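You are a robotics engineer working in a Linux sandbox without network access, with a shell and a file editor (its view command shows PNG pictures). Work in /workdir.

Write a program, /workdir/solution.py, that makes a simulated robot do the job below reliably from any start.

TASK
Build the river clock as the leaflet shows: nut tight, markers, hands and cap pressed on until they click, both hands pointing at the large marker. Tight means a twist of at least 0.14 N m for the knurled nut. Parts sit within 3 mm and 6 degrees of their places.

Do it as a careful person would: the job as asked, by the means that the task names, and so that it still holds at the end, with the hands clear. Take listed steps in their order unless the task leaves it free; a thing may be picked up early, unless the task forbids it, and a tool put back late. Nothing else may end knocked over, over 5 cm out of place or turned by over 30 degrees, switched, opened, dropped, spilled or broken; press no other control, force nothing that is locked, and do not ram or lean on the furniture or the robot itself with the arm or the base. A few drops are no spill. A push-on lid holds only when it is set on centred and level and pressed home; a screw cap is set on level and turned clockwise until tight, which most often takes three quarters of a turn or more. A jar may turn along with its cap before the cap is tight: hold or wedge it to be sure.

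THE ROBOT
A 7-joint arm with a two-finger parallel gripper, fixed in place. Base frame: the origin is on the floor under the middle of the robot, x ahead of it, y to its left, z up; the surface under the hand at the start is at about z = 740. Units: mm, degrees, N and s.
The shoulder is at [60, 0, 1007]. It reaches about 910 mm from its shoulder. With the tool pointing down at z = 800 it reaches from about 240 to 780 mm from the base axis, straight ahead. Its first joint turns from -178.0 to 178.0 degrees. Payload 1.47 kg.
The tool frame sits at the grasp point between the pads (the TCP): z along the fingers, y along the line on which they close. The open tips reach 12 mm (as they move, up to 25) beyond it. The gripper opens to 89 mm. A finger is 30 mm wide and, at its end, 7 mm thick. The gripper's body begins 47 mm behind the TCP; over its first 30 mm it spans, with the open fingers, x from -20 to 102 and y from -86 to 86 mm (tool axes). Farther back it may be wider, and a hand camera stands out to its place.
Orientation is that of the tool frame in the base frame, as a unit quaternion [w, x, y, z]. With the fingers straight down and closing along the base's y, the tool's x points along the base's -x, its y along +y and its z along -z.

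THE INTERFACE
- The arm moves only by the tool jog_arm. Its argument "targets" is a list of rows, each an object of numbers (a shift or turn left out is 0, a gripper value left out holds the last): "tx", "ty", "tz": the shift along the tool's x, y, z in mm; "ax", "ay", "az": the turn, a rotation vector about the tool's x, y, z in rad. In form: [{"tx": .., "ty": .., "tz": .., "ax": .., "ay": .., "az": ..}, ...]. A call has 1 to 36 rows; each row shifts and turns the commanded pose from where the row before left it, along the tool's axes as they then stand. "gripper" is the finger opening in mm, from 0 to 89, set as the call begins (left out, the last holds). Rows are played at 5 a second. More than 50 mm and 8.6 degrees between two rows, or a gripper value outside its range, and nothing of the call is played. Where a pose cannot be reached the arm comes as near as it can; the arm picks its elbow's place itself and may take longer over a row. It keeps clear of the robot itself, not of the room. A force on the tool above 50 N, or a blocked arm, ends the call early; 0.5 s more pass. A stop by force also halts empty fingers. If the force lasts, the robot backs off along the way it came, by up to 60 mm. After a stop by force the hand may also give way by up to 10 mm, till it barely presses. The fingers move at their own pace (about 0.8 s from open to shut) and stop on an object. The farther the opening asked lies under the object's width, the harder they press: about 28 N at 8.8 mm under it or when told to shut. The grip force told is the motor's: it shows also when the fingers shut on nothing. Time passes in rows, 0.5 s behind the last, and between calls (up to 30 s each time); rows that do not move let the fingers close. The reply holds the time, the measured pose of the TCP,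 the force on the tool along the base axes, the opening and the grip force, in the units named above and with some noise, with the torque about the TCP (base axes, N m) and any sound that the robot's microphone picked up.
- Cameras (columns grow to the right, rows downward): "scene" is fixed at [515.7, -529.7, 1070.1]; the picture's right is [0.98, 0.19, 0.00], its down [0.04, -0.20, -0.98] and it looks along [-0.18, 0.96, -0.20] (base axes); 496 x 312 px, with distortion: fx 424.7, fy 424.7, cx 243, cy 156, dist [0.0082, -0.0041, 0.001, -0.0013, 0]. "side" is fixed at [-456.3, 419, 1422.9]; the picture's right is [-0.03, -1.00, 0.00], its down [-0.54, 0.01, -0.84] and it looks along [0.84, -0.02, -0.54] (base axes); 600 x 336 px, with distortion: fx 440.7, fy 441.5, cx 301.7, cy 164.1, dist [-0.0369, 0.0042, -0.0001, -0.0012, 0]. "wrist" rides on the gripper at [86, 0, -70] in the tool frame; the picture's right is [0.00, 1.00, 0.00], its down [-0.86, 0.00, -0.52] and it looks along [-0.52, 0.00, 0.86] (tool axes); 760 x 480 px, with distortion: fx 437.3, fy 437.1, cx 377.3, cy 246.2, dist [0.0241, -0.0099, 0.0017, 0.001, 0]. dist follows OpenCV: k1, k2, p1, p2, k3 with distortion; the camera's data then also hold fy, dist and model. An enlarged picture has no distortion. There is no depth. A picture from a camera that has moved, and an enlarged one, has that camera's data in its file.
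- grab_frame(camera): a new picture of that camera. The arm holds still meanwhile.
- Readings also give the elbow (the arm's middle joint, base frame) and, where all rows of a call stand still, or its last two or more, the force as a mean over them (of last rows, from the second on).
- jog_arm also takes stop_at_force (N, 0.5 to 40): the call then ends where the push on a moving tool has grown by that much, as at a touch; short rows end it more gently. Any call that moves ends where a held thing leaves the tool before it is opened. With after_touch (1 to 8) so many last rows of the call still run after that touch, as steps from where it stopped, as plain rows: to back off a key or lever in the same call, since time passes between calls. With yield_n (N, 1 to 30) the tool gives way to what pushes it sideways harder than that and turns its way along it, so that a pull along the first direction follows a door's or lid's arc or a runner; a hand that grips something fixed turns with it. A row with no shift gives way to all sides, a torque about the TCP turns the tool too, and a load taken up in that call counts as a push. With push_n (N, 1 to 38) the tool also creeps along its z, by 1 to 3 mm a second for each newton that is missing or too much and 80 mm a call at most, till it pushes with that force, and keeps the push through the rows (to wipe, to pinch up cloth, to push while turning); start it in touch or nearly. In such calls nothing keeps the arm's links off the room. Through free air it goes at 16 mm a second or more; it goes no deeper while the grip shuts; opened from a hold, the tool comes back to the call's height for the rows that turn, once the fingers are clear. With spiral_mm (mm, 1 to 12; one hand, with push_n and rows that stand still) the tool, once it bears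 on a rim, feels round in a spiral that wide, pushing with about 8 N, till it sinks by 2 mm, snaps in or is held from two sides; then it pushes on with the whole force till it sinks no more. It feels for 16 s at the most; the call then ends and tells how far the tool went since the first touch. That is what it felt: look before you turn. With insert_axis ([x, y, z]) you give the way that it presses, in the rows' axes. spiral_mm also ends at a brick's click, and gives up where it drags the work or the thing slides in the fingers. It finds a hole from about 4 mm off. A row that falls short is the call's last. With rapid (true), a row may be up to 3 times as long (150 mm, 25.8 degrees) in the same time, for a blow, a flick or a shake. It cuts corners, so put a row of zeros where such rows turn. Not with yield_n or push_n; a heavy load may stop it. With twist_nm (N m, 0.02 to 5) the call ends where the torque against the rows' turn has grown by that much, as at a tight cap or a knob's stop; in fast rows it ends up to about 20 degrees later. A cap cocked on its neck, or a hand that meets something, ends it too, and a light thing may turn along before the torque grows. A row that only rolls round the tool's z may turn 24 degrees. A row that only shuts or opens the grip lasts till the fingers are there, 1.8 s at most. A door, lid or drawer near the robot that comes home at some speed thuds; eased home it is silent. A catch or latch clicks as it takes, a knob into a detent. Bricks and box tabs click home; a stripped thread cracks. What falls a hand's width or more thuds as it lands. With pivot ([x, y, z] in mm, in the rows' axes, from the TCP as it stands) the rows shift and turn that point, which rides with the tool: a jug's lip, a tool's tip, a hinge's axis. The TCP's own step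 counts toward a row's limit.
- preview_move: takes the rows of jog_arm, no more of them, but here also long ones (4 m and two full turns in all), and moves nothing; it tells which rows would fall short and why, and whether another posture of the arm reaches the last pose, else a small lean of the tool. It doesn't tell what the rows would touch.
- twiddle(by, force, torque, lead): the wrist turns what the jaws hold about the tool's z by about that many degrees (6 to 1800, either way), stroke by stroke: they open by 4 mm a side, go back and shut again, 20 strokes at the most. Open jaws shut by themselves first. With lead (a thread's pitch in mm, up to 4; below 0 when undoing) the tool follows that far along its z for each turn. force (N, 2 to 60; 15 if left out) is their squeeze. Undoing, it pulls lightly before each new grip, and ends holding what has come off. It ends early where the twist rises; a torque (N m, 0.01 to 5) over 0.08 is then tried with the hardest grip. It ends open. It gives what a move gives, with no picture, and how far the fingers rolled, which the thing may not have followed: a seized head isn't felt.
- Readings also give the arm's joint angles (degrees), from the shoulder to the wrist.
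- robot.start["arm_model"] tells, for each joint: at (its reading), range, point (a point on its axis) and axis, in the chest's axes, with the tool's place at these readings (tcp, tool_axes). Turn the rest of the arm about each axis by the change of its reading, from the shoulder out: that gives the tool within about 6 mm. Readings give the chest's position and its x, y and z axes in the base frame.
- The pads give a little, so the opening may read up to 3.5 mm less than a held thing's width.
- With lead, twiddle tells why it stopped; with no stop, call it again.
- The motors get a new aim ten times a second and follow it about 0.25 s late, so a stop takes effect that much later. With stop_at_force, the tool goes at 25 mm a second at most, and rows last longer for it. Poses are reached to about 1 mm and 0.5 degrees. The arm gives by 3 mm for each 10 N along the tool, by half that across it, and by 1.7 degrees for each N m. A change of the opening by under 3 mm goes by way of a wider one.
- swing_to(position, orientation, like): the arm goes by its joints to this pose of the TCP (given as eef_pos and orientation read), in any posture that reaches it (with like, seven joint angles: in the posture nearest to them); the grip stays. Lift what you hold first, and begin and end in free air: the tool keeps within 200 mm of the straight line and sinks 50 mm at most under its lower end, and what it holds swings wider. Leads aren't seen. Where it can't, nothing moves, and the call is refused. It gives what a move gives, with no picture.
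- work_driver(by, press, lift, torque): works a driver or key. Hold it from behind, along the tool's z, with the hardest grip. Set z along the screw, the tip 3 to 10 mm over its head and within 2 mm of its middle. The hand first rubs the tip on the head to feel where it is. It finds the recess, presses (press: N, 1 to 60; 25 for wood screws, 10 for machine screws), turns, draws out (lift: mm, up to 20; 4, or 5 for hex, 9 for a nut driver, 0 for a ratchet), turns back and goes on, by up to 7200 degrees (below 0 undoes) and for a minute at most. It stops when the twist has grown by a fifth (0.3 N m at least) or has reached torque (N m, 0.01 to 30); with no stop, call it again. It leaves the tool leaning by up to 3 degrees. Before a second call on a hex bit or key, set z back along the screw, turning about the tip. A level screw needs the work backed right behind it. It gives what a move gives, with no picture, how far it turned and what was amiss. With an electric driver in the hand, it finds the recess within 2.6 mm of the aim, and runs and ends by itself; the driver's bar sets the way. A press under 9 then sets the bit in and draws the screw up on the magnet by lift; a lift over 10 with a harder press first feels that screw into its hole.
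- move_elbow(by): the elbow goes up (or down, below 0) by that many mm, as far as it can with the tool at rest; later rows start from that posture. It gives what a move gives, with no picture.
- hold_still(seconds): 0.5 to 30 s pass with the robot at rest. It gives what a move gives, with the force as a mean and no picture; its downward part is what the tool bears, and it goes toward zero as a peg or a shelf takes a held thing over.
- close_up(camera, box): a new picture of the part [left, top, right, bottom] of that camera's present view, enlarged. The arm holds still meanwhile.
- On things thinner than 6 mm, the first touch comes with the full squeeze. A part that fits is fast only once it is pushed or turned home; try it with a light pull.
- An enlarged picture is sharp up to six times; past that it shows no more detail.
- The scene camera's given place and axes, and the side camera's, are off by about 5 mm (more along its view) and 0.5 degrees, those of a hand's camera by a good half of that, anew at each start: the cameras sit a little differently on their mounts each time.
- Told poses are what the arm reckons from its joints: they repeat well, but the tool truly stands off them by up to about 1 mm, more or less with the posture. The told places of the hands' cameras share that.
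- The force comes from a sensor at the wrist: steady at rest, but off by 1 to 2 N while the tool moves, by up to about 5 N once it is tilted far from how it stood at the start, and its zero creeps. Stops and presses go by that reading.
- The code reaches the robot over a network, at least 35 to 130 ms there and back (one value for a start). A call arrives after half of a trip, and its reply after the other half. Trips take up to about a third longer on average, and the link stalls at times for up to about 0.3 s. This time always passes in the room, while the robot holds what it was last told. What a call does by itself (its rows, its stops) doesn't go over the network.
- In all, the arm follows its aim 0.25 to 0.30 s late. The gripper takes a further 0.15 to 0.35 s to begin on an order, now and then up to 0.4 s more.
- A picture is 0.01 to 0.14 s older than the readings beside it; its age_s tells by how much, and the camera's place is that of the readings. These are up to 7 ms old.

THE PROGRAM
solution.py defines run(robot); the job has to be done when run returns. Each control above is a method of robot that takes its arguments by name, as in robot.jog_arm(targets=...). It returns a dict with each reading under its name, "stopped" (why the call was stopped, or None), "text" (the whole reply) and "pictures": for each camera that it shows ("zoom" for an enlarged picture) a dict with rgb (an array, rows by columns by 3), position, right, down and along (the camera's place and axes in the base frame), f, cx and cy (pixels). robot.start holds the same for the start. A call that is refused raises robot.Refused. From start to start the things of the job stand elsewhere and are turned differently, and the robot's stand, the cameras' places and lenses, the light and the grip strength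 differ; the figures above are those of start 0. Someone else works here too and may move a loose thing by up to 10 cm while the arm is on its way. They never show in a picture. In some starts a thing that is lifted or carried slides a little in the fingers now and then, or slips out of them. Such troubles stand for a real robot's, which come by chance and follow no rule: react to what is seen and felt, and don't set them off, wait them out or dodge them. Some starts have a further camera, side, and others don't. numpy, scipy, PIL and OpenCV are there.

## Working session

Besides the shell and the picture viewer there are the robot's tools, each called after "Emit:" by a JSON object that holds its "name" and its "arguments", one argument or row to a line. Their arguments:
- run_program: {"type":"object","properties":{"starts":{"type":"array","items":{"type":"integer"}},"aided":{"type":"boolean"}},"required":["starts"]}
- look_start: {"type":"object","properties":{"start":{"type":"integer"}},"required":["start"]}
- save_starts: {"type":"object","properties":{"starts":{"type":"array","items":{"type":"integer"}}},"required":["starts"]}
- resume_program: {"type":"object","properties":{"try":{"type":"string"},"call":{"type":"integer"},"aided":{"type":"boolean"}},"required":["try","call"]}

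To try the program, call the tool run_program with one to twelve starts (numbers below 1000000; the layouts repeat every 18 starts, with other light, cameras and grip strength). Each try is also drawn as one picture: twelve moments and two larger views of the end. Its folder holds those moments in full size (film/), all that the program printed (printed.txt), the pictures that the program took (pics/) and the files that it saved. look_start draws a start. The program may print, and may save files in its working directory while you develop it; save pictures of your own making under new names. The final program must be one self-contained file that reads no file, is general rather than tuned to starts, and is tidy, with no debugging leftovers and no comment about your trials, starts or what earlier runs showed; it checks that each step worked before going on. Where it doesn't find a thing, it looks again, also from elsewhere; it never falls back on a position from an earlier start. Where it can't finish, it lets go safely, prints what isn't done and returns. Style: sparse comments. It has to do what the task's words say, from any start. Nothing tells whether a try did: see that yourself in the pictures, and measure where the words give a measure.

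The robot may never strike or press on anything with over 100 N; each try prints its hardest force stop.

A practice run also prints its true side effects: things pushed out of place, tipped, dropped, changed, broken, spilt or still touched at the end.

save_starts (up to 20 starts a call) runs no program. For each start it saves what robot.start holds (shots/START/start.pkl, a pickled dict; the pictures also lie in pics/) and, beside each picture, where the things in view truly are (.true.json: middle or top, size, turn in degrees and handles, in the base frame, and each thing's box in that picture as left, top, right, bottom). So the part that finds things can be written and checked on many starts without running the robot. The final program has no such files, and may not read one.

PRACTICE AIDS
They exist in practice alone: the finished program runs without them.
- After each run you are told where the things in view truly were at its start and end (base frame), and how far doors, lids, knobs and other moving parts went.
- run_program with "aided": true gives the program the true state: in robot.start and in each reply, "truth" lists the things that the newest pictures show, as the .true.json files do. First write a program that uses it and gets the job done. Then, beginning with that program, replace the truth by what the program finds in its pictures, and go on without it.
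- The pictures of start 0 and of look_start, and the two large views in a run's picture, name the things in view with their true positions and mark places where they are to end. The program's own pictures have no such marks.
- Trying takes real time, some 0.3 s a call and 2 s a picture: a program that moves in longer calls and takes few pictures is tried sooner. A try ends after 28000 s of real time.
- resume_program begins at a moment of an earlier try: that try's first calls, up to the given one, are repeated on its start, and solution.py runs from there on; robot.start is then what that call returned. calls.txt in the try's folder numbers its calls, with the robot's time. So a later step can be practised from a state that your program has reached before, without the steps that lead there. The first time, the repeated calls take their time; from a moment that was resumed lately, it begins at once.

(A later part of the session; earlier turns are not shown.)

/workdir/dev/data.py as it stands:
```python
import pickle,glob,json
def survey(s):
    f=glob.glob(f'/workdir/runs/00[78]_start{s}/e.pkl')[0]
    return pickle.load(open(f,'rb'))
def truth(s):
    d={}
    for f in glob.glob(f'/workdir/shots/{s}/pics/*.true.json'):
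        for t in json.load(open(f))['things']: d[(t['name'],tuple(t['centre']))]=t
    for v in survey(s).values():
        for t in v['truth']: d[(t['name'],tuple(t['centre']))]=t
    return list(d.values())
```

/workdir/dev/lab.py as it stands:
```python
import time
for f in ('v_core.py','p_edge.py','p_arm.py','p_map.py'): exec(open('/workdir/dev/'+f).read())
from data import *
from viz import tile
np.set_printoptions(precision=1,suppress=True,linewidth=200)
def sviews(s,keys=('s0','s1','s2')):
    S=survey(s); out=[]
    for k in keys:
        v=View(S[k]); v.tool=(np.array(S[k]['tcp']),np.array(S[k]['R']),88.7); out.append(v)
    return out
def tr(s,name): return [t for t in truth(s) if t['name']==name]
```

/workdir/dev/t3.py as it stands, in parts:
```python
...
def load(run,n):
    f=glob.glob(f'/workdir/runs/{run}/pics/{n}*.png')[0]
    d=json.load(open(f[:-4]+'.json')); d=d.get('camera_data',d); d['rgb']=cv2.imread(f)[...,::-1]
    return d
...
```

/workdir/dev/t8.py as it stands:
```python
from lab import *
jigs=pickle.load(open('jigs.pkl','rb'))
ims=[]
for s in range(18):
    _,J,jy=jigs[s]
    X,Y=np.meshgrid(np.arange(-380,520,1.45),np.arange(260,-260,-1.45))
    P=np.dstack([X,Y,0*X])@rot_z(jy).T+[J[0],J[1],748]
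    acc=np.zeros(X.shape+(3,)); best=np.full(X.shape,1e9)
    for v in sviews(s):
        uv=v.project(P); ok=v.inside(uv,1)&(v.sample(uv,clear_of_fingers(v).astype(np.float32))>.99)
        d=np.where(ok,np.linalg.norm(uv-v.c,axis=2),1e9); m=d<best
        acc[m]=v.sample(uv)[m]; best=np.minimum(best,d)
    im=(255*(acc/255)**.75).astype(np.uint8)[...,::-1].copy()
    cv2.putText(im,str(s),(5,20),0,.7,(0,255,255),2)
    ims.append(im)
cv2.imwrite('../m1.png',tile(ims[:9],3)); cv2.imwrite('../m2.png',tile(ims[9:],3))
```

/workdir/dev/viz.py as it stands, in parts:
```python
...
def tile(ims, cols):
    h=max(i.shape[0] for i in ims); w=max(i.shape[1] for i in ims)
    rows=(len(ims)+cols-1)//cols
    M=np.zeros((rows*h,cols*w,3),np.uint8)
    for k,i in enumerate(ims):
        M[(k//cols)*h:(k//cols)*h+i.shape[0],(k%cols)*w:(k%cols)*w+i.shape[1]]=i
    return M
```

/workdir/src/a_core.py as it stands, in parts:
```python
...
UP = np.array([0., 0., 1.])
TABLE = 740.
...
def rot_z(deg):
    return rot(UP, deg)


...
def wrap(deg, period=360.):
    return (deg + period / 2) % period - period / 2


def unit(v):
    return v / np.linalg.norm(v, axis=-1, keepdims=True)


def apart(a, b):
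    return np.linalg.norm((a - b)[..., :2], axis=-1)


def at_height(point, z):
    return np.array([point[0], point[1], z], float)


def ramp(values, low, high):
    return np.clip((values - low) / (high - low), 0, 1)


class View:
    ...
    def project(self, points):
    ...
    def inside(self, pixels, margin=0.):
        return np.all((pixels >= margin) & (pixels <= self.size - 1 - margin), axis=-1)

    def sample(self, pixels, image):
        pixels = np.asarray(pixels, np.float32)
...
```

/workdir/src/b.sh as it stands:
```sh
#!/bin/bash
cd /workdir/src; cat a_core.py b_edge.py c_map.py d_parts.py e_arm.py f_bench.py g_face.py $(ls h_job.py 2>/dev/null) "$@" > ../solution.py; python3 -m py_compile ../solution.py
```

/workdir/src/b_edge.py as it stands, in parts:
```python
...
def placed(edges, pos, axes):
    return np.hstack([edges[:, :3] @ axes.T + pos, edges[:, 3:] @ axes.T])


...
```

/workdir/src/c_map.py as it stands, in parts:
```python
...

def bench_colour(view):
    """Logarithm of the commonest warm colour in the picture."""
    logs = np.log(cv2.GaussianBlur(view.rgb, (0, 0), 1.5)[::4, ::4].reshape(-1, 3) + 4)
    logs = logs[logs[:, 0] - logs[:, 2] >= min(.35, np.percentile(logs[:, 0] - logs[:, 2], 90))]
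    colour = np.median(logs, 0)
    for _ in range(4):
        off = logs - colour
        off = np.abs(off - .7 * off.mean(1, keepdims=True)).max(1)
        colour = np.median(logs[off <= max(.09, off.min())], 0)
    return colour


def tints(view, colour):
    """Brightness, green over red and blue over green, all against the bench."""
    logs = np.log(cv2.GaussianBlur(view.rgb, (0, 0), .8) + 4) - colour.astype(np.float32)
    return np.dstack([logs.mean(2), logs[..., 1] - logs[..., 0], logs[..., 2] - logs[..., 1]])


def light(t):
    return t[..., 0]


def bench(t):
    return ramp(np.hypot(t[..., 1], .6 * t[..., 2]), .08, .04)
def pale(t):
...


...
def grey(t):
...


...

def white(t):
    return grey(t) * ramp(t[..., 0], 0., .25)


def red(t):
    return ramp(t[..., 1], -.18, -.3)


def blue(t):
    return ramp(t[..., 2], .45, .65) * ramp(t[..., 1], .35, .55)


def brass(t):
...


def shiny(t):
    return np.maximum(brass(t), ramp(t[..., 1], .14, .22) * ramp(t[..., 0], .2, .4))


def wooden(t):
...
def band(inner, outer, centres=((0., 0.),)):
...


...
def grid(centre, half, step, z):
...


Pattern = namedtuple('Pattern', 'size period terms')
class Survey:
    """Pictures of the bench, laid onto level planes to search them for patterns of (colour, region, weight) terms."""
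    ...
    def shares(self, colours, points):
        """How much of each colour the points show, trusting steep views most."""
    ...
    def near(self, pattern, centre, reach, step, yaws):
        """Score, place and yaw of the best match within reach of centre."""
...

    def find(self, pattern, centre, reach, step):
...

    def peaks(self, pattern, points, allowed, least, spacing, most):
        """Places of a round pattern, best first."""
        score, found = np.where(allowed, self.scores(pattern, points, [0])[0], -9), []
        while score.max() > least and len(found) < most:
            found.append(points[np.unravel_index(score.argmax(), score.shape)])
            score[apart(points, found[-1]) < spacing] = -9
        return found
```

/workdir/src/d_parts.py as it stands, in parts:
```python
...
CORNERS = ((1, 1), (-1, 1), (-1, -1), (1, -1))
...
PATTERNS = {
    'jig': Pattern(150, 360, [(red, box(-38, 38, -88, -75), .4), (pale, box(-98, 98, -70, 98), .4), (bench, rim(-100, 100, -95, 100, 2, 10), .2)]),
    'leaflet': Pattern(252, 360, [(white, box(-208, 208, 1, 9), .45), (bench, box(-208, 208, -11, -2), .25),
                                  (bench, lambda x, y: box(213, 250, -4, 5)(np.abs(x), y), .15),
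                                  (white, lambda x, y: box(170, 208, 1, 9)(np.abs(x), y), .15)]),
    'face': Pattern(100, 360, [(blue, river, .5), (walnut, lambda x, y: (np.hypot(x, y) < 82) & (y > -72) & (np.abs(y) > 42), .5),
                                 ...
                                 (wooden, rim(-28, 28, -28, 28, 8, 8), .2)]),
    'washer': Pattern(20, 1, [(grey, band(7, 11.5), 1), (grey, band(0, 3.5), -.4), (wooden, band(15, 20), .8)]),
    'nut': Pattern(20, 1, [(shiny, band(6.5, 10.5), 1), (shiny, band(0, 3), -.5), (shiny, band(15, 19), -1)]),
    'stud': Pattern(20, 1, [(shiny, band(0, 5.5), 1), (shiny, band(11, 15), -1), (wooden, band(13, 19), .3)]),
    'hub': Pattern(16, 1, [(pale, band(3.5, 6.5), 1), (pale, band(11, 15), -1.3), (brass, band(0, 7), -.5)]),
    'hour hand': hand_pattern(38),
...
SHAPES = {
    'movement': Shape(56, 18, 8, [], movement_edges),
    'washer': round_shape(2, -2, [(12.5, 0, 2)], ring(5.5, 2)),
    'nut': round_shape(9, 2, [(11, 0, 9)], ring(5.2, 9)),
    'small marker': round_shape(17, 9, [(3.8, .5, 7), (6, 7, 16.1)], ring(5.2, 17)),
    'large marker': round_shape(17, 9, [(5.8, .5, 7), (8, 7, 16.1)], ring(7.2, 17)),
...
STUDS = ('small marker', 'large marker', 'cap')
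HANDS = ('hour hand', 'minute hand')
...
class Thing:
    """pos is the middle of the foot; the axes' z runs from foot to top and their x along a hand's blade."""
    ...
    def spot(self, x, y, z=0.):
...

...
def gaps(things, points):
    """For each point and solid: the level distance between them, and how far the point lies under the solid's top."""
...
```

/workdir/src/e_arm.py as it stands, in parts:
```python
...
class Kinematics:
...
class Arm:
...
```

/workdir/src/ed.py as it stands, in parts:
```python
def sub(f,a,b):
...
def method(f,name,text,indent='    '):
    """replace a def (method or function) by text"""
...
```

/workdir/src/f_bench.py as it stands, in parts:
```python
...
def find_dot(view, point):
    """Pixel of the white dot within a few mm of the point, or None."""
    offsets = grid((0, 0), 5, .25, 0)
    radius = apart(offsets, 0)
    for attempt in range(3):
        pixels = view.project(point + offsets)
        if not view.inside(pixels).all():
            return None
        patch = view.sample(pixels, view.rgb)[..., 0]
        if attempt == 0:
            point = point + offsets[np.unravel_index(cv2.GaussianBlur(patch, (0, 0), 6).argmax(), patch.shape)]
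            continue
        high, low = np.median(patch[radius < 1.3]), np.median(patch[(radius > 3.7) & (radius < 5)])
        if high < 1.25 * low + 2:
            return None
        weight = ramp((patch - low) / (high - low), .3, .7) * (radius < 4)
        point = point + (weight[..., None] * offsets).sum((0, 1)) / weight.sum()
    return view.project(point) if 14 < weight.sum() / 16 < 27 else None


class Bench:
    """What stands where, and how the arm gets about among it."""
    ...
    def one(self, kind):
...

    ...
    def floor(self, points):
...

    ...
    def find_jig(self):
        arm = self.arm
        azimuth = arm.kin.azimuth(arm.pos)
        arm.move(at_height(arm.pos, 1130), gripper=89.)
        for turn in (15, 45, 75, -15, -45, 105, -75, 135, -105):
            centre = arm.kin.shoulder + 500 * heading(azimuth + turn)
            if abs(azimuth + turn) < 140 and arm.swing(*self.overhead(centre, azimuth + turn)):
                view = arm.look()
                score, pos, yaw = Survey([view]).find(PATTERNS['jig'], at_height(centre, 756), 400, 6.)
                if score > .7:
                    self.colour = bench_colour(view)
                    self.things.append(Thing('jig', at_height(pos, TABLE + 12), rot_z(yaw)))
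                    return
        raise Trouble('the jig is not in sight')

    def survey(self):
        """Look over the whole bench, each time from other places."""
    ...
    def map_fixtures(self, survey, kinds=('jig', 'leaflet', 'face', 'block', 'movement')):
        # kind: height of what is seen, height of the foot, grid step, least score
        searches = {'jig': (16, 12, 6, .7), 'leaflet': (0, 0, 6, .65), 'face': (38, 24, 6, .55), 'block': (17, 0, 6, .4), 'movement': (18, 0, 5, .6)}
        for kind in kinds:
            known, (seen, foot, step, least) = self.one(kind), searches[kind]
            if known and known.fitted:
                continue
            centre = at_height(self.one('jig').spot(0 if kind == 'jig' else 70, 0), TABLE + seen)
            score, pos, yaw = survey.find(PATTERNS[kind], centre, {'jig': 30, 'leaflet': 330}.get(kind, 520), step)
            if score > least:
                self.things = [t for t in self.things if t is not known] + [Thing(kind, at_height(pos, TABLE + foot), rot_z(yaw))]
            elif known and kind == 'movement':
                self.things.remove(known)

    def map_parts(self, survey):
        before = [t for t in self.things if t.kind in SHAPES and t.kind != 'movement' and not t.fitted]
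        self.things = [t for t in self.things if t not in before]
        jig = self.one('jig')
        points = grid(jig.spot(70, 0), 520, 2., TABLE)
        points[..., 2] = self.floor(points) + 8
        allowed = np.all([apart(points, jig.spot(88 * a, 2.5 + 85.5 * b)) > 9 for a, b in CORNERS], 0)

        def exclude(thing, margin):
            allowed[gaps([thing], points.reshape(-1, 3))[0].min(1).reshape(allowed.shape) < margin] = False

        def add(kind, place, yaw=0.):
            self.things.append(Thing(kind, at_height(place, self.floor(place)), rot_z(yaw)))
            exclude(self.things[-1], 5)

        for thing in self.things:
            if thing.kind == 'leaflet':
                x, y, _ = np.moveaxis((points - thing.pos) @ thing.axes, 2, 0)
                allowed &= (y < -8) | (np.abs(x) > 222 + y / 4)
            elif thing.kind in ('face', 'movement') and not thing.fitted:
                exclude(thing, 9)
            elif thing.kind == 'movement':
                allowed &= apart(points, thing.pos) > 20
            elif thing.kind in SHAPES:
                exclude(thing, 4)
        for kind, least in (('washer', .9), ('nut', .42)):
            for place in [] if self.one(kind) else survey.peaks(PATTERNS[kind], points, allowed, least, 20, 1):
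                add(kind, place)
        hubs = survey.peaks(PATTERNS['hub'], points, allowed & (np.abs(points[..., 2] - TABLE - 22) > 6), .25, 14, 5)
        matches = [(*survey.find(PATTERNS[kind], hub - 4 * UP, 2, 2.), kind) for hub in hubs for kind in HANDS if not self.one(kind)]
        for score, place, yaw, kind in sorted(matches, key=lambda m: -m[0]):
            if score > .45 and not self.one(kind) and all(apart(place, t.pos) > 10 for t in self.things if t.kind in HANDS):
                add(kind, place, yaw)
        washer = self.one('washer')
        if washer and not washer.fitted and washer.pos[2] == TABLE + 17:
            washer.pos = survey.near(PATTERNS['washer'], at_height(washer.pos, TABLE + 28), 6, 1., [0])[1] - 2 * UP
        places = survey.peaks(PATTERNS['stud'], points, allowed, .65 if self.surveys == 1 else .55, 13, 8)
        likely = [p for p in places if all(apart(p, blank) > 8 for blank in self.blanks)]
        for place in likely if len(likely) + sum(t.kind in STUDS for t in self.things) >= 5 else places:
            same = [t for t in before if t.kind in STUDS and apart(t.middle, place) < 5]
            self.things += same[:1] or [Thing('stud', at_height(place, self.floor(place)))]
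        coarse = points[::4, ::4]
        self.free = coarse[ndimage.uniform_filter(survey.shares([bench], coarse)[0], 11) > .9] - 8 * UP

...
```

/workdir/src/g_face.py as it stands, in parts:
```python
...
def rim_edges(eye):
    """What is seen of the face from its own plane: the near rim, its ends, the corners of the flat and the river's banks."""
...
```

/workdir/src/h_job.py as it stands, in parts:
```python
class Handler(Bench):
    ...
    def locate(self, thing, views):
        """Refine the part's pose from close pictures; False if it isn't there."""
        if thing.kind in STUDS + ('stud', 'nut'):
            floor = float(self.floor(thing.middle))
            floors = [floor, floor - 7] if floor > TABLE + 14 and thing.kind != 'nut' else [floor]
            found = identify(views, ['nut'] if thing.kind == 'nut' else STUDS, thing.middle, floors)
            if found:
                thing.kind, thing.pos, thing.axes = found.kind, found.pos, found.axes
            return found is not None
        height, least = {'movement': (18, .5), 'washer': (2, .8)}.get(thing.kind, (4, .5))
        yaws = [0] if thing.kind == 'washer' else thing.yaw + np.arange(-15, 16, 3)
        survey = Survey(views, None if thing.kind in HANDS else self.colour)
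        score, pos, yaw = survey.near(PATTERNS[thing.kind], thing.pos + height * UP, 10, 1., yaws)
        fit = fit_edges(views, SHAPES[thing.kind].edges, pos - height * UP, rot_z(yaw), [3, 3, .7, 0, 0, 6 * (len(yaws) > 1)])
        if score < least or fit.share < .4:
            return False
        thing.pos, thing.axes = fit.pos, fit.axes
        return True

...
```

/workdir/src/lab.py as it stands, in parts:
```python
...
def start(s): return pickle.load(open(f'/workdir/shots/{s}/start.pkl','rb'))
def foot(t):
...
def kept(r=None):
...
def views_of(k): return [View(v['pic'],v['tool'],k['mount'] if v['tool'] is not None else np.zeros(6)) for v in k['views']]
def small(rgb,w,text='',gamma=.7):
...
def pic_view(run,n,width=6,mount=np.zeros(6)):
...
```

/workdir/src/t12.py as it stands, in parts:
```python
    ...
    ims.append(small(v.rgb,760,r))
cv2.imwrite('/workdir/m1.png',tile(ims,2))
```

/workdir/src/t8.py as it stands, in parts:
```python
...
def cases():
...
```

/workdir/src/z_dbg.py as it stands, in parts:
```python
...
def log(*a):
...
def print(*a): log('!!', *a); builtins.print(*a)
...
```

```bash
cd /workdir/src; python3 - <<'E'
from ed import *
method('c_map.py','bench_colour','''
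def bench_colour(view):
    """Logarithm of the commonest warm colour in the picture."""
    logs = np.log(cv2.GaussianBlur(view.rgb, (0, 0), 1.5)[::4, ::4].reshape(-1, 3) + 4)
    logs = logs[logs[:, 0] - logs[:, 2] >= min(.3, np.percentile(logs[:, 0] - logs[:, 2], 90))]
    colour = np.median(logs, 0)
    for _ in range(4):
        off = logs - colour
        off = np.abs(off - .7 * off.mean(1, keepdims=True)).max(1)
        colour = np.median(logs[off <= max(.09, off.min())], 0)
    if colour[0] > math.log(252):
        colour[0] = max(colour[0], colour[1] + .28)
    return colour
''','')
method('c_map.py','tints','''
def tints(view, colour):
    """Brightness, green over red and blue over green against the bench, then burnt-out areas and glints."""
    rgb = cv2.GaussianBlur(view.rgb, (0, 0), .8)
    (r, g, b), burnt = np.moveaxis(np.log(rgb + 4) - colour.astype(np.float32), 2, 0), ramp(rgb, 244, 252)
    # A burnt-out channel is taken to be as strong as it would be on wood.
    g = g + burnt[..., 1] * np.maximum(b - .07 - g, 0)
    r = r + burnt[..., 0] * np.maximum(g - .11 * ramp(g, .15, .35) - r, 0)
    glints = cv2.morphologyEx(burnt[..., 1], cv2.MORPH_TOPHAT, np.ones((21, 21), np.uint8))
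    return np.dstack([(r + g + b) / 3, g - r, b - g, burnt[..., 1], glints])
''','')
method('c_map.py','white','''
def white(t):
    return np.maximum(grey(t) * ramp(t[..., 0], 0., .25), t[..., 3])
''','')
method('c_map.py','red','''
def red(t):
    return ramp(t[..., 1], -.14, -.25)
''','')
method('c_map.py','blue','''
def blue(t):
    return ramp(t[..., 1] + t[..., 2], .8, 1.05) * ramp(t[..., 1], .35, .55)
''','')
method('c_map.py','shiny','''
def shiny(t):
    return np.max([brass(t), ramp(t[..., 1], .14, .22) * ramp(t[..., 0], .2, .4), t[..., 4]], 0)
''','')
sub('f_bench.py',"patch = view.sample(pixels, view.rgb)[..., 0]","patch = view.sample(pixels, view.rgb).min(2)")
sub('f_bench.py',"high < 1.25 * low + 2","high < 1.2 * low + 2")
E
cat > t9.py <<'E'
from t8 import *
from multiprocessing import Pool
import os
jigs=pickle.load(open('../dev/jigs.pkl','rb'))
np.set_printoptions(precision=0)
NAMES={'clock face':'face','clock movement':'movement','drilled block':'block','knurled nut':'nut'}
def gained(v,k):
    v.rgb=np.clip(v.rgb*k,0,255).astype(np.float32); v.tone=cv2.GaussianBlur(np.log(v.rgb+20),(0,0),.8); return v
def check(case):
    name,V,T=case; s=int(name.split('start')[-1])%18; cv2.setNumThreads(1)
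    if level: k=level/(np.exp(bench_colour(V[1])[0])-4); V=[gained(v,k) for v in V]
    b=Bench.__new__(Bench); b.things=[Thing('jig',at_height(jigs[s][1],752),rot_z(jigs[s][2]))]; b.surveys=1; b.blanks=[]
    b.arm=Arm.__new__(Arm); b.arm.kin=Kinematics(start(s))
    S=Survey(V); b.map_fixtures(S); b.map_parts(S)
    T=[t for t in T if t['name']!='drying rest']; out=[]
    for t in b.things:
        if t.kind in('jig','leaflet'): out.append(t.kind[0]+'%.2f'%S.near(PATTERNS[t.kind],t.pos+4*UP*(t.kind=='jig'),3,2.,[t.yaw])[0]); continue
        c=min(T,key=lambda c:apart(foot(c),t.pos)); d=apart(foot(c),t.pos)
        ok=d<10 and (NAMES.get(c['name'],c['name'])==t.kind or t.kind=='stud' and ('marker' in c['name'] or 'cap' in c['name']))
        if ok: T.remove(c)
        if not ok: out.append('F:'+t.kind)
        elif t.kind in HANDS and abs(wrap(t.yaw-c['yaw']-90))>10: out.append('YAW')
        elif t.kind=='face': out.append('f%.2f'%S.near(PATTERNS['face'],t.pos+14*UP,3,2.,[t.yaw])[0])
    return ' '.join([name[-7:]]+out+['MISS '+c['name'] for c in T if c['name']!='leaflet']+['free<500']*(len(b.free)<500))
if __name__=='__main__':
  for level in map(float,sys.argv[1:]):
    C=list(cases())+[('start21',[pic_view('024_start21',n,88.7) for n in('004','007','009')],old_truth(3))]
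    print('level',level,*Pool(os.cpu_count()).map(check,C),sep=' | ')
E
nproc; export OMP_NUM_THREADS=1; time python3 t9.py 0 235 275
```

```text
2
level | 0.0 | 0 j0.96 l0.82 f0.92 F:stud F:stud F:stud | 1 j0.92 l0.97 f0.92 | 2 j0.95 l0.97 f0.92 | 3 j0.96 l0.97 f0.94 | 4 j0.92 f0.95 | 5 j0.88 l0.92 f0.93 | 6 j0.88 l0.96 f0.95 | 7 j0.95 l0.99 f0.93 | 8 j0.90 l0.93 f0.78 | 9 j0.89 l0.98 f0.89 | 10 j0.94 l0.98 f0.93 | 11 j0.90 l0.93 f0.90 | 12 j0.93 l0.97 f0.90 | 13 j0.95 l0.96 f0.93 | 14 j0.89 l0.96 f0.94 | 15 j0.92 l0.93 f0.86 | 16 j0.95 f0.95 | 17 j0.88 l0.97 f0.94 | _start0 j0.90 l0.74 f0.86 F:stud F:stud F:stud MISS small hour marker MISS knurled nut | _start9 j0.92 l0.97 f0.91 | start14 j0.90 l0.96 f0.92 | start15 j0.93 l0.93 f0.90 F:stud F:stud | start16 j0.94 l0.97 f0.94 | start22 j0.92 l0.98 f0.93 | start21 j0.76 l0.92 f0.79 F:stud F:stud F:stud F:stud MISS washer MISS small hour marker
level | 235.0 | 0 j0.81 l0.92 f0.82 F:stud F:stud F:stud F:stud MISS washer MISS small hour marker | 1 j0.91 l0.93 f0.87 F:stud F:stud F:stud F:stud F:stud MISS washer MISS small hour marker MISS small hour marker | 2 j0.95 l0.94 f0.92 F:stud F:stud F:stud | 3 j0.96 l0.93 f0.94 F:stud F:stud F:stud F:stud MISS washer MISS small hour marker | 4 j0.92 l0.65 f0.95 F:stud F:stud F:stud F:stud F:stud MISS washer MISS large hour marker MISS hour hand MISS minute hand MISS center cap | 5 j0.83 l0.82 f0.89 F:stud F:stud F:stud F:stud MISS washer MISS center cap | 6 j0.87 l0.92 f0.93 F:stud F:stud F:stud F:stud MISS washer MISS knurled nut MISS center cap | 7 j0.94 l0.95 f0.91 F:washer F:stud F:stud F:stud MISS washer | 8 j0.90 l0.92 f0.77 F:stud F:stud F:stud F:stud F:stud MISS washer MISS large hour marker MISS center cap | 9 j0.89 l0.93 f0.89 F:nut F:stud F:stud F:stud F:stud MISS washer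 MISS knurled nut MISS center cap | 10 j0.94 l0.95 f0.93 F:stud F:stud F:stud MISS washer | 11 j0.90 l0.86 f0.90 F:stud F:stud F:stud | 12 j0.92 l0.94 f0.88 F:stud F:stud F:stud MISS washer | 13 j0.95 l0.92 f0.94 F:washer F:stud F:stud F:stud MISS washer | 14 j0.87 l0.90 f0.92 F:stud F:stud F:stud MISS washer | 15 j0.91 l0.88 f0.84 F:stud F:stud F:stud F:stud F:stud MISS washer MISS small hour marker MISS center cap | 16 j0.94 l0.67 f0.95 F:hour hand MISS washer MISS large hour marker MISS small hour marker MISS small hour marker MISS knurled nut MISS hour hand MISS minute hand MISS center cap | 17 j0.88 l0.91 f0.88 F:stud F:stud F:stud MISS washer | _start0 j0.87 l0.79 f0.86 F:stud F:stud F:stud F:stud F:stud F:stud MISS small hour marker MISS small hour marker MISS knurled nut MISS center cap | _start9 j0.91 l0.93 f0.91 F:stud F:stud F:stud F:stud MISS washer MISS center cap | start14 j0.90 l0.91 f0.92 F:stud F:stud F:stud F:stud MISS washer MISS small hour marker | start15 j0.88 l0.74 f0.82 F:stud F:stud F:stud F:stud F:stud F:stud MISS washer MISS small hour marker MISS small hour marker MISS center cap | start16 j0.93 l0.93 f0.93 F:stud F:stud F:stud F:stud MISS washer MISS large hour marker | start22 j0.91 l0.93 f0.93 F:nut F:stud F:stud F:stud F:stud MISS washer MISS large hour marker MISS knurled nut | start21 j0.53 MISS clock movement MISS clock face MISS washer MISS large hour marker MISS small hour marker MISS small hour marker MISS hour hand MISS minute hand MISS drilled block free<500
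level | 275.0 | 0 j0.63 l0.95 f0.62 F:stud F:stud F:stud F:stud F:stud F:stud MISS washer MISS small hour marker MISS small hour marker MISS center cap | 1 j0.91 l0.94 f0.81 F:stud F:stud F:stud F:stud MISS washer MISS small hour marker | 2 j0.83 l0.81 f0.71 F:stud F:stud F:stud MISS washer | 3 j0.92 l0.94 f0.94 F:stud F:stud F:stud F:stud MISS washer MISS small hour marker | 4 j0.83 l0.71 f0.95 F:stud MISS washer MISS large hour marker MISS hour hand MISS minute hand MISS center cap | 5 j0.79 l0.85 f0.82 F:washer F:stud F:stud F:stud F:stud MISS washer MISS small hour marker | 6 j0.78 l0.86 f0.88 F:washer F:nut F:stud F:stud F:stud F:stud MISS washer MISS knurled nut MISS center cap | 7 j0.89 l0.95 f0.86 F:washer F:hour hand F:stud F:stud F:stud F:stud MISS washer MISS hour hand MISS center cap | 8 j0.82 l0.91 f0.73 F:stud F:stud F:stud F:stud F:stud F:stud F:stud MISS washer MISS large hour marker MISS small hour marker MISS small hour marker MISS center cap | 9 j0.89 l0.93 f0.85 F:stud F:stud F:stud F:stud MISS washer MISS knurled nut MISS center cap | 10 j0.85 l0.94 f0.93 F:stud F:stud F:stud MISS washer | 11 j0.87 l0.85 f0.73 F:stud F:stud F:stud MISS washer | 12 j0.91 l0.94 f0.78 F:stud F:stud F:stud MISS washer | 13 j0.90 l0.92 f0.89 F:washer F:stud F:stud F:stud MISS washer | 14 j0.77 l0.92 f0.86 F:stud F:stud F:stud F:stud MISS washer MISS center cap | 15 j0.75 l0.95 f0.82 F:stud F:stud F:stud F:stud F:stud F:stud MISS washer MISS small hour marker MISS small hour marker MISS center cap | 16 j0.87 l0.71 f0.94 F:hour hand F:stud F:stud F:stud F:stud MISS washer MISS large hour marker MISS knurled nut MISS hour hand MISS minute hand MISS center cap | 17 j0.82 l0.89 f0.73 F:stud F:stud F:stud F:stud MISS washer MISS center cap | _start0 j0.86 l0.78 f0.75 F:stud F:stud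 F:stud F:stud F:stud F:stud F:stud MISS large hour marker MISS small hour marker MISS small hour marker MISS center cap | _start9 j0.90 l0.93 f0.84 F:stud F:stud F:stud F:stud MISS washer MISS center cap | start14 j0.89 l0.92 f0.86 F:stud F:stud F:stud F:stud F:stud MISS washer MISS small hour marker MISS center cap | start15 j0.76 l0.99 f0.77 F:stud F:stud F:stud F:stud F:stud MISS washer MISS small hour marker MISS small hour marker | start16 j0.89 l0.96 f0.82 F:stud F:stud F:stud F:stud F:stud MISS washer MISS large hour marker MISS center cap | start22 j0.88 l0.88 f0.80 F:stud F:stud F:stud F:stud F:stud MISS washer MISS large hour marker MISS center cap | start21 j0.52 MISS clock movement MISS clock face MISS washer MISS large hour marker MISS small hour marker MISS small hour marker MISS hour hand MISS minute hand MISS drilled block free<500
real	5m32.781s
user	10m26.150s
sys	0m12.511s
```

```bash
cd /workdir/src; cat > t15.py <<'E'
from t9 import *
ims=[]
C={n:(n,V,T) for n,V,T in cases()}; C['start21']=('start21',[pic_view('024_start21',n,88.7) for n in('004','007','009')],old_truth(3))
for a in sys.argv[1:]:
    n,_,lv=a.partition(':'); name,V,T=C[n]; s=int(name.split('start')[-1])%18
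    if lv: k=float(lv)/(np.exp(bench_colour(V[1])[0])-4); V=[gained(v,k) for v in V]
    b=Bench.__new__(Bench); b.things=[Thing('jig',at_height(jigs[s][1],752),rot_z(jigs[s][2]))]; b.surveys=1; b.blanks=[]
    S=Survey(V); b.map_fixtures(S); b.map_parts(S); J=b.one('jig')
    x,y=np.meshgrid(np.arange(-110,440,.75),np.arange(130,-210,-.75)); P=J.pos+np.dstack([x,y,0*x])@J.axes.T; P[...,2]=b.floor(P)+8
    tot=0;rgb=0
    for v,c in zip(S.views,S.clear):
        px=v.project(P); w=(v.sample(px,c)>.99)*v.inside(px,1)*unit(v.pos-P)[...,2]**6+1e-9; tot=tot+w; rgb=rgb+v.sample(px,v.rgb)*w[...,None]
    im=(rgb/tot[...,None])[...,::-1].astype(np.uint8).copy(); m=(np.dstack(S.shares([grey,wooden,shiny],P))*255).astype(np.uint8).copy()
    for t in b.things:
        q=(t.pos-J.pos)@J.axes; u=(int((q[0]+110)/.75),int((130-q[1])/.75))
        if t.kind in SHAPES: cv2.putText(im,t.kind[:2],(u[0]+10,u[1]),0,.5,(255,0,0),1); cv2.circle(im,u,2,(255,0,0),-1)
    ims+=[im,m]
cv2.imwrite('/workdir/m1.png',tile(ims,2))
E
python3 t15.py start21 022_start0
```

```text
(no output)
```

View /workdir/m1.png

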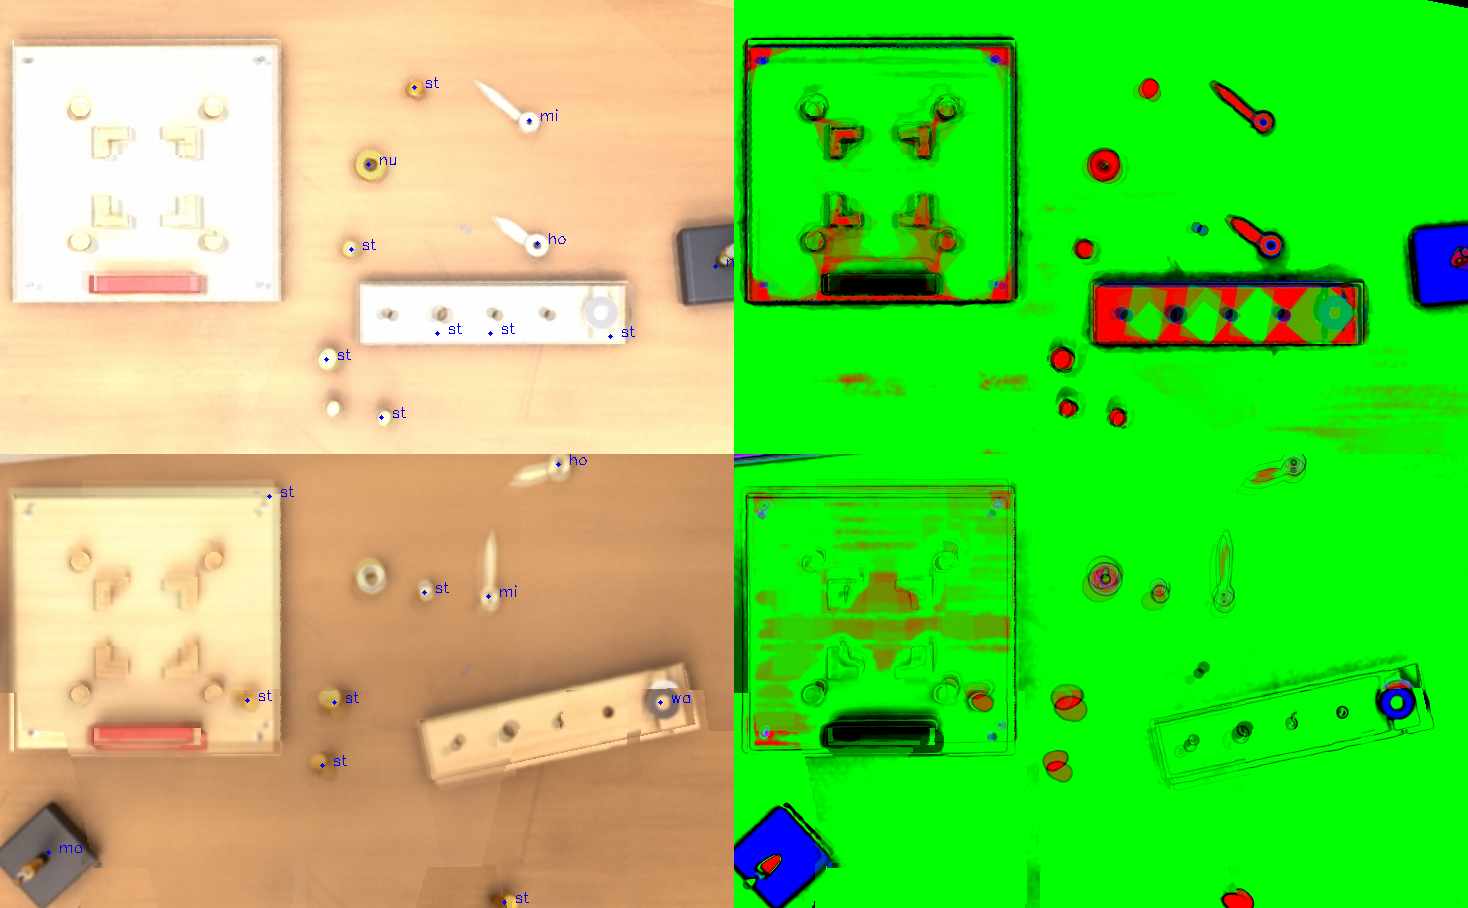

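```bash
cd /workdir/src; python3 - <<'E'
from ed import *
sub('c_map.py',"""    glints = cv2.morphologyEx(burnt[..., 1], cv2.MORPH_TOPHAT, np.ones((21, 21), np.uint8))
    return np.dstack([(r + g + b) / 3, g - r, b - g, burnt[..., 1], glints])""","""    return np.dstack([(r + g + b) / 3, g - r, b - g, burnt[..., 2]])""")
sub('c_map.py',"then burnt-out areas and glints","and what is burnt out")
method('c_map.py','shiny','''
def shiny(t):
    return np.maximum(brass(t), ramp(t[..., 1], .14, .22) * ramp(t[..., 0], .2, .4))
''','')
sub('d_parts.py',"""    'nut': Pattern(20, 1, [(shiny, band(6.5, 10.5), 1), (shiny, band(0, 3), -.5), (shiny, band(15, 19), -1)]),
    'stud': Pattern(20, 1, [(shiny, band(0, 5.5), 1), (shiny, band(11, 15), -1), (wooden, band(13, 19), .3)]),
""","")
method('f_bench.py','map_parts','''
    def map_parts(self, survey):
        before = [t for t in self.things if t.kind in SHAPES and t.kind != 'movement' and not t.fitted]
        self.things = [t for t in self.things if t not in before]
        jig = self.one('jig')
        points = grid(jig.spot(70, 0), 520, 2., TABLE)
        points[..., 2] = self.floor(points) + 8
        bare = ndimage.maximum_filter(points[..., 2], 9) < TABLE + 9
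        allowed = np.all([apart(points, jig.spot(*spot)) > 9 for a, b in CORNERS for spot in ((88 * a, 2.5 + 85.5 * b), (50 * a, 50 * b))], 0)

        def metal(t):
            return np.maximum(shiny(t), pale(t) * bare)

        def exclude(thing, margin):
            allowed[gaps([thing], points.reshape(-1, 3))[0].min(1).reshape(allowed.shape) < margin] = False

        def add(kind, place, yaw=0.):
            self.things.append(Thing(kind, at_height(place, self.floor(place)), rot_z(yaw)))
            exclude(self.things[-1], 5)

        for thing in self.things:
            if thing.kind == 'leaflet':
                x, y, _ = np.moveaxis((points - thing.pos) @ thing.axes, 2, 0)
                allowed &= (y < -8) | (np.abs(x) > 222 + y / 4)
            elif thing.kind in ('face', 'movement') and not thing.fitted:
                exclude(thing, 9)
            elif thing.kind == 'movement':
                allowed &= apart(points, thing.pos) > 20
            elif thing.kind in SHAPES:
                exclude(thing, 4)
        for blank in self.blanks:
            allowed &= apart(points, blank) > 8
        nut = Pattern(20, 1, [(metal, band(6.5, 10.5), 1), (metal, band(0, 3), -.5), (metal, band(15, 19), -1)])
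        stud = Pattern(20, 1, [(metal, band(0, 5.5), 1), (metal, band(11, 15), -1), (wooden, band(13, 19), .3)])
        for kind, pattern, least in (('washer', PATTERNS['washer'], .9), ('nut', nut, .42)):
            for place in [] if self.one(kind) else survey.peaks(pattern, points, allowed, least, 20, 1):
                add(kind, place)
        hubs = survey.peaks(PATTERNS['hub'], points, allowed & (np.abs(points[..., 2] - TABLE - 22) > 6), .25, 14, 7)
        matches = [(*survey.find(PATTERNS[kind], hub - 4 * UP, 2, 2.), kind) for hub in hubs for kind in HANDS if not self.one(kind)]
        for score, place, yaw, kind in sorted(matches, key=lambda m: -m[0]):
            if score > .45 and not self.one(kind) and all(apart(place, t.pos) > 10 for t in self.things if t.kind in HANDS):
                add(kind, place, yaw)
        washer = self.one('washer')
        if washer and not washer.fitted and washer.pos[2] == TABLE + 17:
            washer.pos = survey.near(PATTERNS['washer'], at_height(washer.pos, TABLE + 28), 6, 1., [0])[1] - 2 * UP
        wanted = 5 - sum(t.kind in STUDS for t in self.things)
        for rank, (score, place) in enumerate(survey.peaks(stud, points, allowed, .45, 13, wanted + 2, scored=True)):
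            same = [t for t in before if t.kind in STUDS and apart(t.middle, place) < 5]
            if rank < wanted or score > .75:
                self.things += same[:1] or [Thing('stud', at_height(place, self.floor(place)))]
        coarse = points[::4, ::4]
        self.free = coarse[ndimage.uniform_filter(survey.shares([bench], coarse)[0], 11) > .9] - 8 * UP
''')
sub('f_bench.py',", wanted + 2, scored=True)",", wanted + 2)")
sub('f_bench.py',"for place in [] if self.one(kind)","for _, place in [] if self.one(kind)")
sub('f_bench.py',"for hub in hubs for","for _, hub in hubs for")
sub('f_bench.py',"'leaflet': (0, 0, 6, .65)","'leaflet': (0, 0, 6, .72)")
sub('c_map.py',"""            found.append(points[np.unravel_index(score.argmax(), score.shape)])
            score[apart(points, found[-1]) < spacing] = -9""","""            found.append((score.max(), points[np.unravel_index(score.argmax(), score.shape)]))
            score[apart(points, found[-1][1]) < spacing] = -9""")
sub('c_map.py',"Places of a round pattern","Scores and places of a round pattern")
sub('t9.py',"out.append(t.kind[0]+'%.2f'%S.near(PATTERNS[t.kind],t.pos+4*UP*(t.kind=='jig'),3,2.,[t.yaw])[0]); continue","continue")
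sub('t9.py',"        elif t.kind=='face': out.append('f%.2f'%S.near(PATTERNS['face'],t.pos+14*UP,3,2.,[t.yaw])[0])\n","")
sub('t9.py',"['free<500']*(len(b.free)<500))","['free<500']*(len(b.free)<500)+['noleaf']*(not b.one('leaflet')))")
sub('t9.py',"+[('start21',[pic_view('024_start21',n,88.7) for n in('004','007','009')],old_truth(3))]","+[('start21',[pic_view('024_start21',n,88.7) for n in('004','007','009')],old_truth(3))]*(level==0)")
E
export OMP_NUM_THREADS=1; time python3 t9.py 0 245
```

```text
level | 0.0 | 0 F:stud MISS small hour marker noleaf | 1 | 2 | 3 | 4 noleaf | 5 | 6 | 7 | 8 | 9 | 10 | 11 | 12 | 13 | 14 | 15 | 16 noleaf | 17 | _start0 F:stud F:stud MISS small hour marker noleaf | _start9 | start14 | start15 F:stud | start16 | start22 | start21 F:washer F:stud MISS washer MISS large hour marker
level | 245.0 | 0 F:stud MISS small hour marker | 1 F:washer MISS washer | 2 | 3 MISS washer | 4 MISS washer noleaf | 5 F:washer MISS washer | 6 MISS washer | 7 MISS washer | 8 MISS washer | 9 | 10 | 11 | 12 | 13 | 14 F:washer F:stud MISS washer MISS small hour marker | 15 | 16 F:stud MISS large hour marker noleaf | 17 MISS washer | _start0 F:stud MISS small hour marker | _start9 F:washer MISS washer | start14 F:washer MISS washer | start15 F:stud F:stud MISS washer | start16 F:washer F:stud MISS washer MISS knurled nut | start22 MISS washer
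real	4m53.903s
user	9m2.650s
sys	0m10.908s
```

```bash
cd /workdir/src; sed -i 's/np.arange(130,-210,-.75)/np.arange(170,-170,-.75)/' t15.py; python3 t15.py 022_start0 start21 3:245; python3 - <<'E'
from lab import *
for s in range(18):
    T=old_truth(s); B=[t for t in T if t['name']=='drilled block'][0]; W=[t for t in T if t['name']=='washer']
    if W: print(s,((np.array(W[0]['centre'])-B['centre'])@rot_z(B['yaw'])).round(),end='; ')
E
```

```text
0 [81.  0. 14.]; 1 [81. -0. 14.]; 2 [81.  0. 14.]; 3 [81.  0. 14.]; 4 [81.  0. 14.]; 5 [81. -1. 14.]; 6 [81.  0. 14.]; 7 [81. -1. 14.]; 8 [81.  0. 14.]; 9 [80.  1. 14.]; 10 [81. -0. 14.]; 11 [81.  1. 14.]; 12 [81.  0. 14.]; 13 [81. -0. 14.]; 14 [81.  0. 14.]; 15 [82.  0. 14.]; 16 [81.  0. 14.]; 17 [81.  0. 14.]; 
```

View /workdir/m1.png

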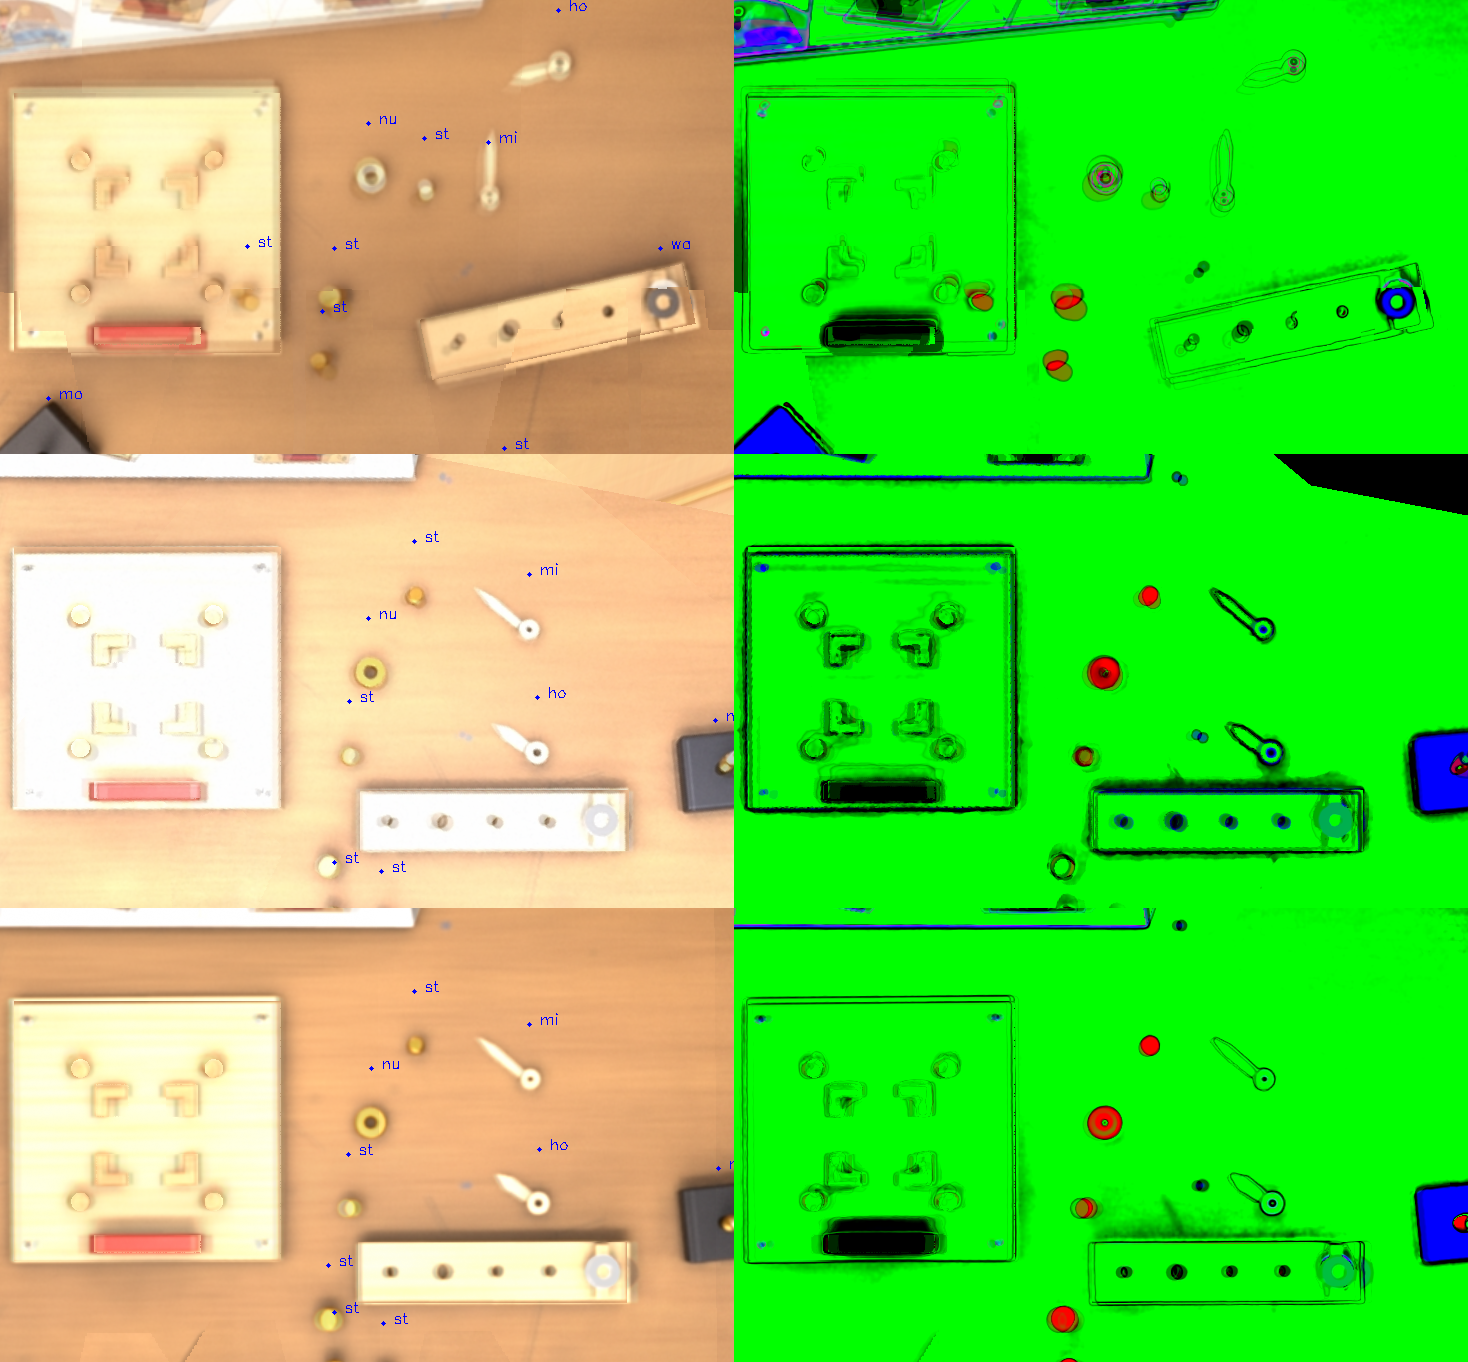

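```bash
cd /workdir/src; sed -i 's/int((130-q\[1\])/int((170-q[1])/' t15.py; python3 - <<'E'
from ed import *
method('c_map.py','white','''
def white(t):
    return np.max([grey(t) * ramp(t[..., 0], 0., .25), ramp(t[..., 0], .55, .7), t[..., 3]], 0)
''','')
sub('d_parts.py',"[(grey, band(7, 11.5), 1), (grey, band(0, 3.5), -.4), (wooden, band(15, 20), .8)]","[(grey, band(7.5, 11.5), 1), (grey, band(0, 3.5), -.4), (grey, band(15, 20), -.5), (wooden, band(15, 20), .2)]")
sub('f_bench.py',"PATTERNS['washer'], .9)","PATTERNS['washer'], .33)")
sub('h_job.py',"'washer': (2, .8)","'washer': (2, .25)")
E
export OMP_NUM_THREADS=1; (python3 t9.py 0 245 > o1.txt 2>&1 &) ; sleep 1; echo started
```

```text
started
```

```bash
cd /workdir/src; cat > t12.py <<'E'
from lab import *
ims=[]
for r,ys in (('024_start23',(0,60,370,400)),('024_start30',(30,150,330,400))):
    k=[k for k in kept(r) if k['name']=='heldface'][0]; v=views_of(k)[0]
    T=[t for t in k['truth'] if t['name']=='clock face'][0]; p=foot(T); ax=rot_z(T['yaw']); print(T)
    for y in ys:
        im=cv2.resize(small(v.rgb[y:y+80,325:415],90,'',.55),None,fx=4,fy=4,interpolation=cv2.INTER_CUBIC)
        for u in v.project(placed(rim_edges((v.pos-p)@ax),p,ax)[:,:3]): cv2.circle(im,(int((u[0]-325+.5)*4),int((u[1]-y+.5)*4)),1,(0,255,0),-1)
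        ims.append(im)
cv2.imwrite('/workdir/m1.png',tile(ims,4))
E
python3 t12.py; ls ../runs/024_start30/pics | head -40 | tr '\n' ' '
```

```text
{'name': 'clock face', 'centre': [388.0, 428.0, 835.0], 'size': [170.0, 159.0, 14.0], 'yaw': -44.0, 'tilt': 0, 'foot_top_z': [827.0, 842.0]}
{'name': 'clock face', 'centre': [455.0, 352.0, 834.0], 'size': [170.0, 159.0, 14.0], 'yaw': -45.0, 'tilt': 0, 'foot_top_z': [826.0, 841.0]}
000_scene.json 000_scene.png 000_side.json 000_side.png 000_wrist.json 000_wrist.png 001_wrist.json 001_wrist.png 004_wrist.json 004_wrist.png 007_wrist.json 007_wrist.png 009_wrist.json 009_wrist.png 012_wrist.json 012_wrist.png 014_wrist.json 014_wrist.png 017_wrist.json 017_wrist.png 019_wrist.json 019_wrist.png 022_wrist.json 022_wrist.png 024_wrist.json 024_wrist.png 027_zoom.json 027_zoom.png 029_zoom.json 029_zoom.png 032_zoom.json 032_zoom.png 034_zoom.json 034_zoom.png 040_zoom.json 040_zoom.png 043_zoom.json 043_zoom.png 053_zoom.json 053_zoom.png 
```

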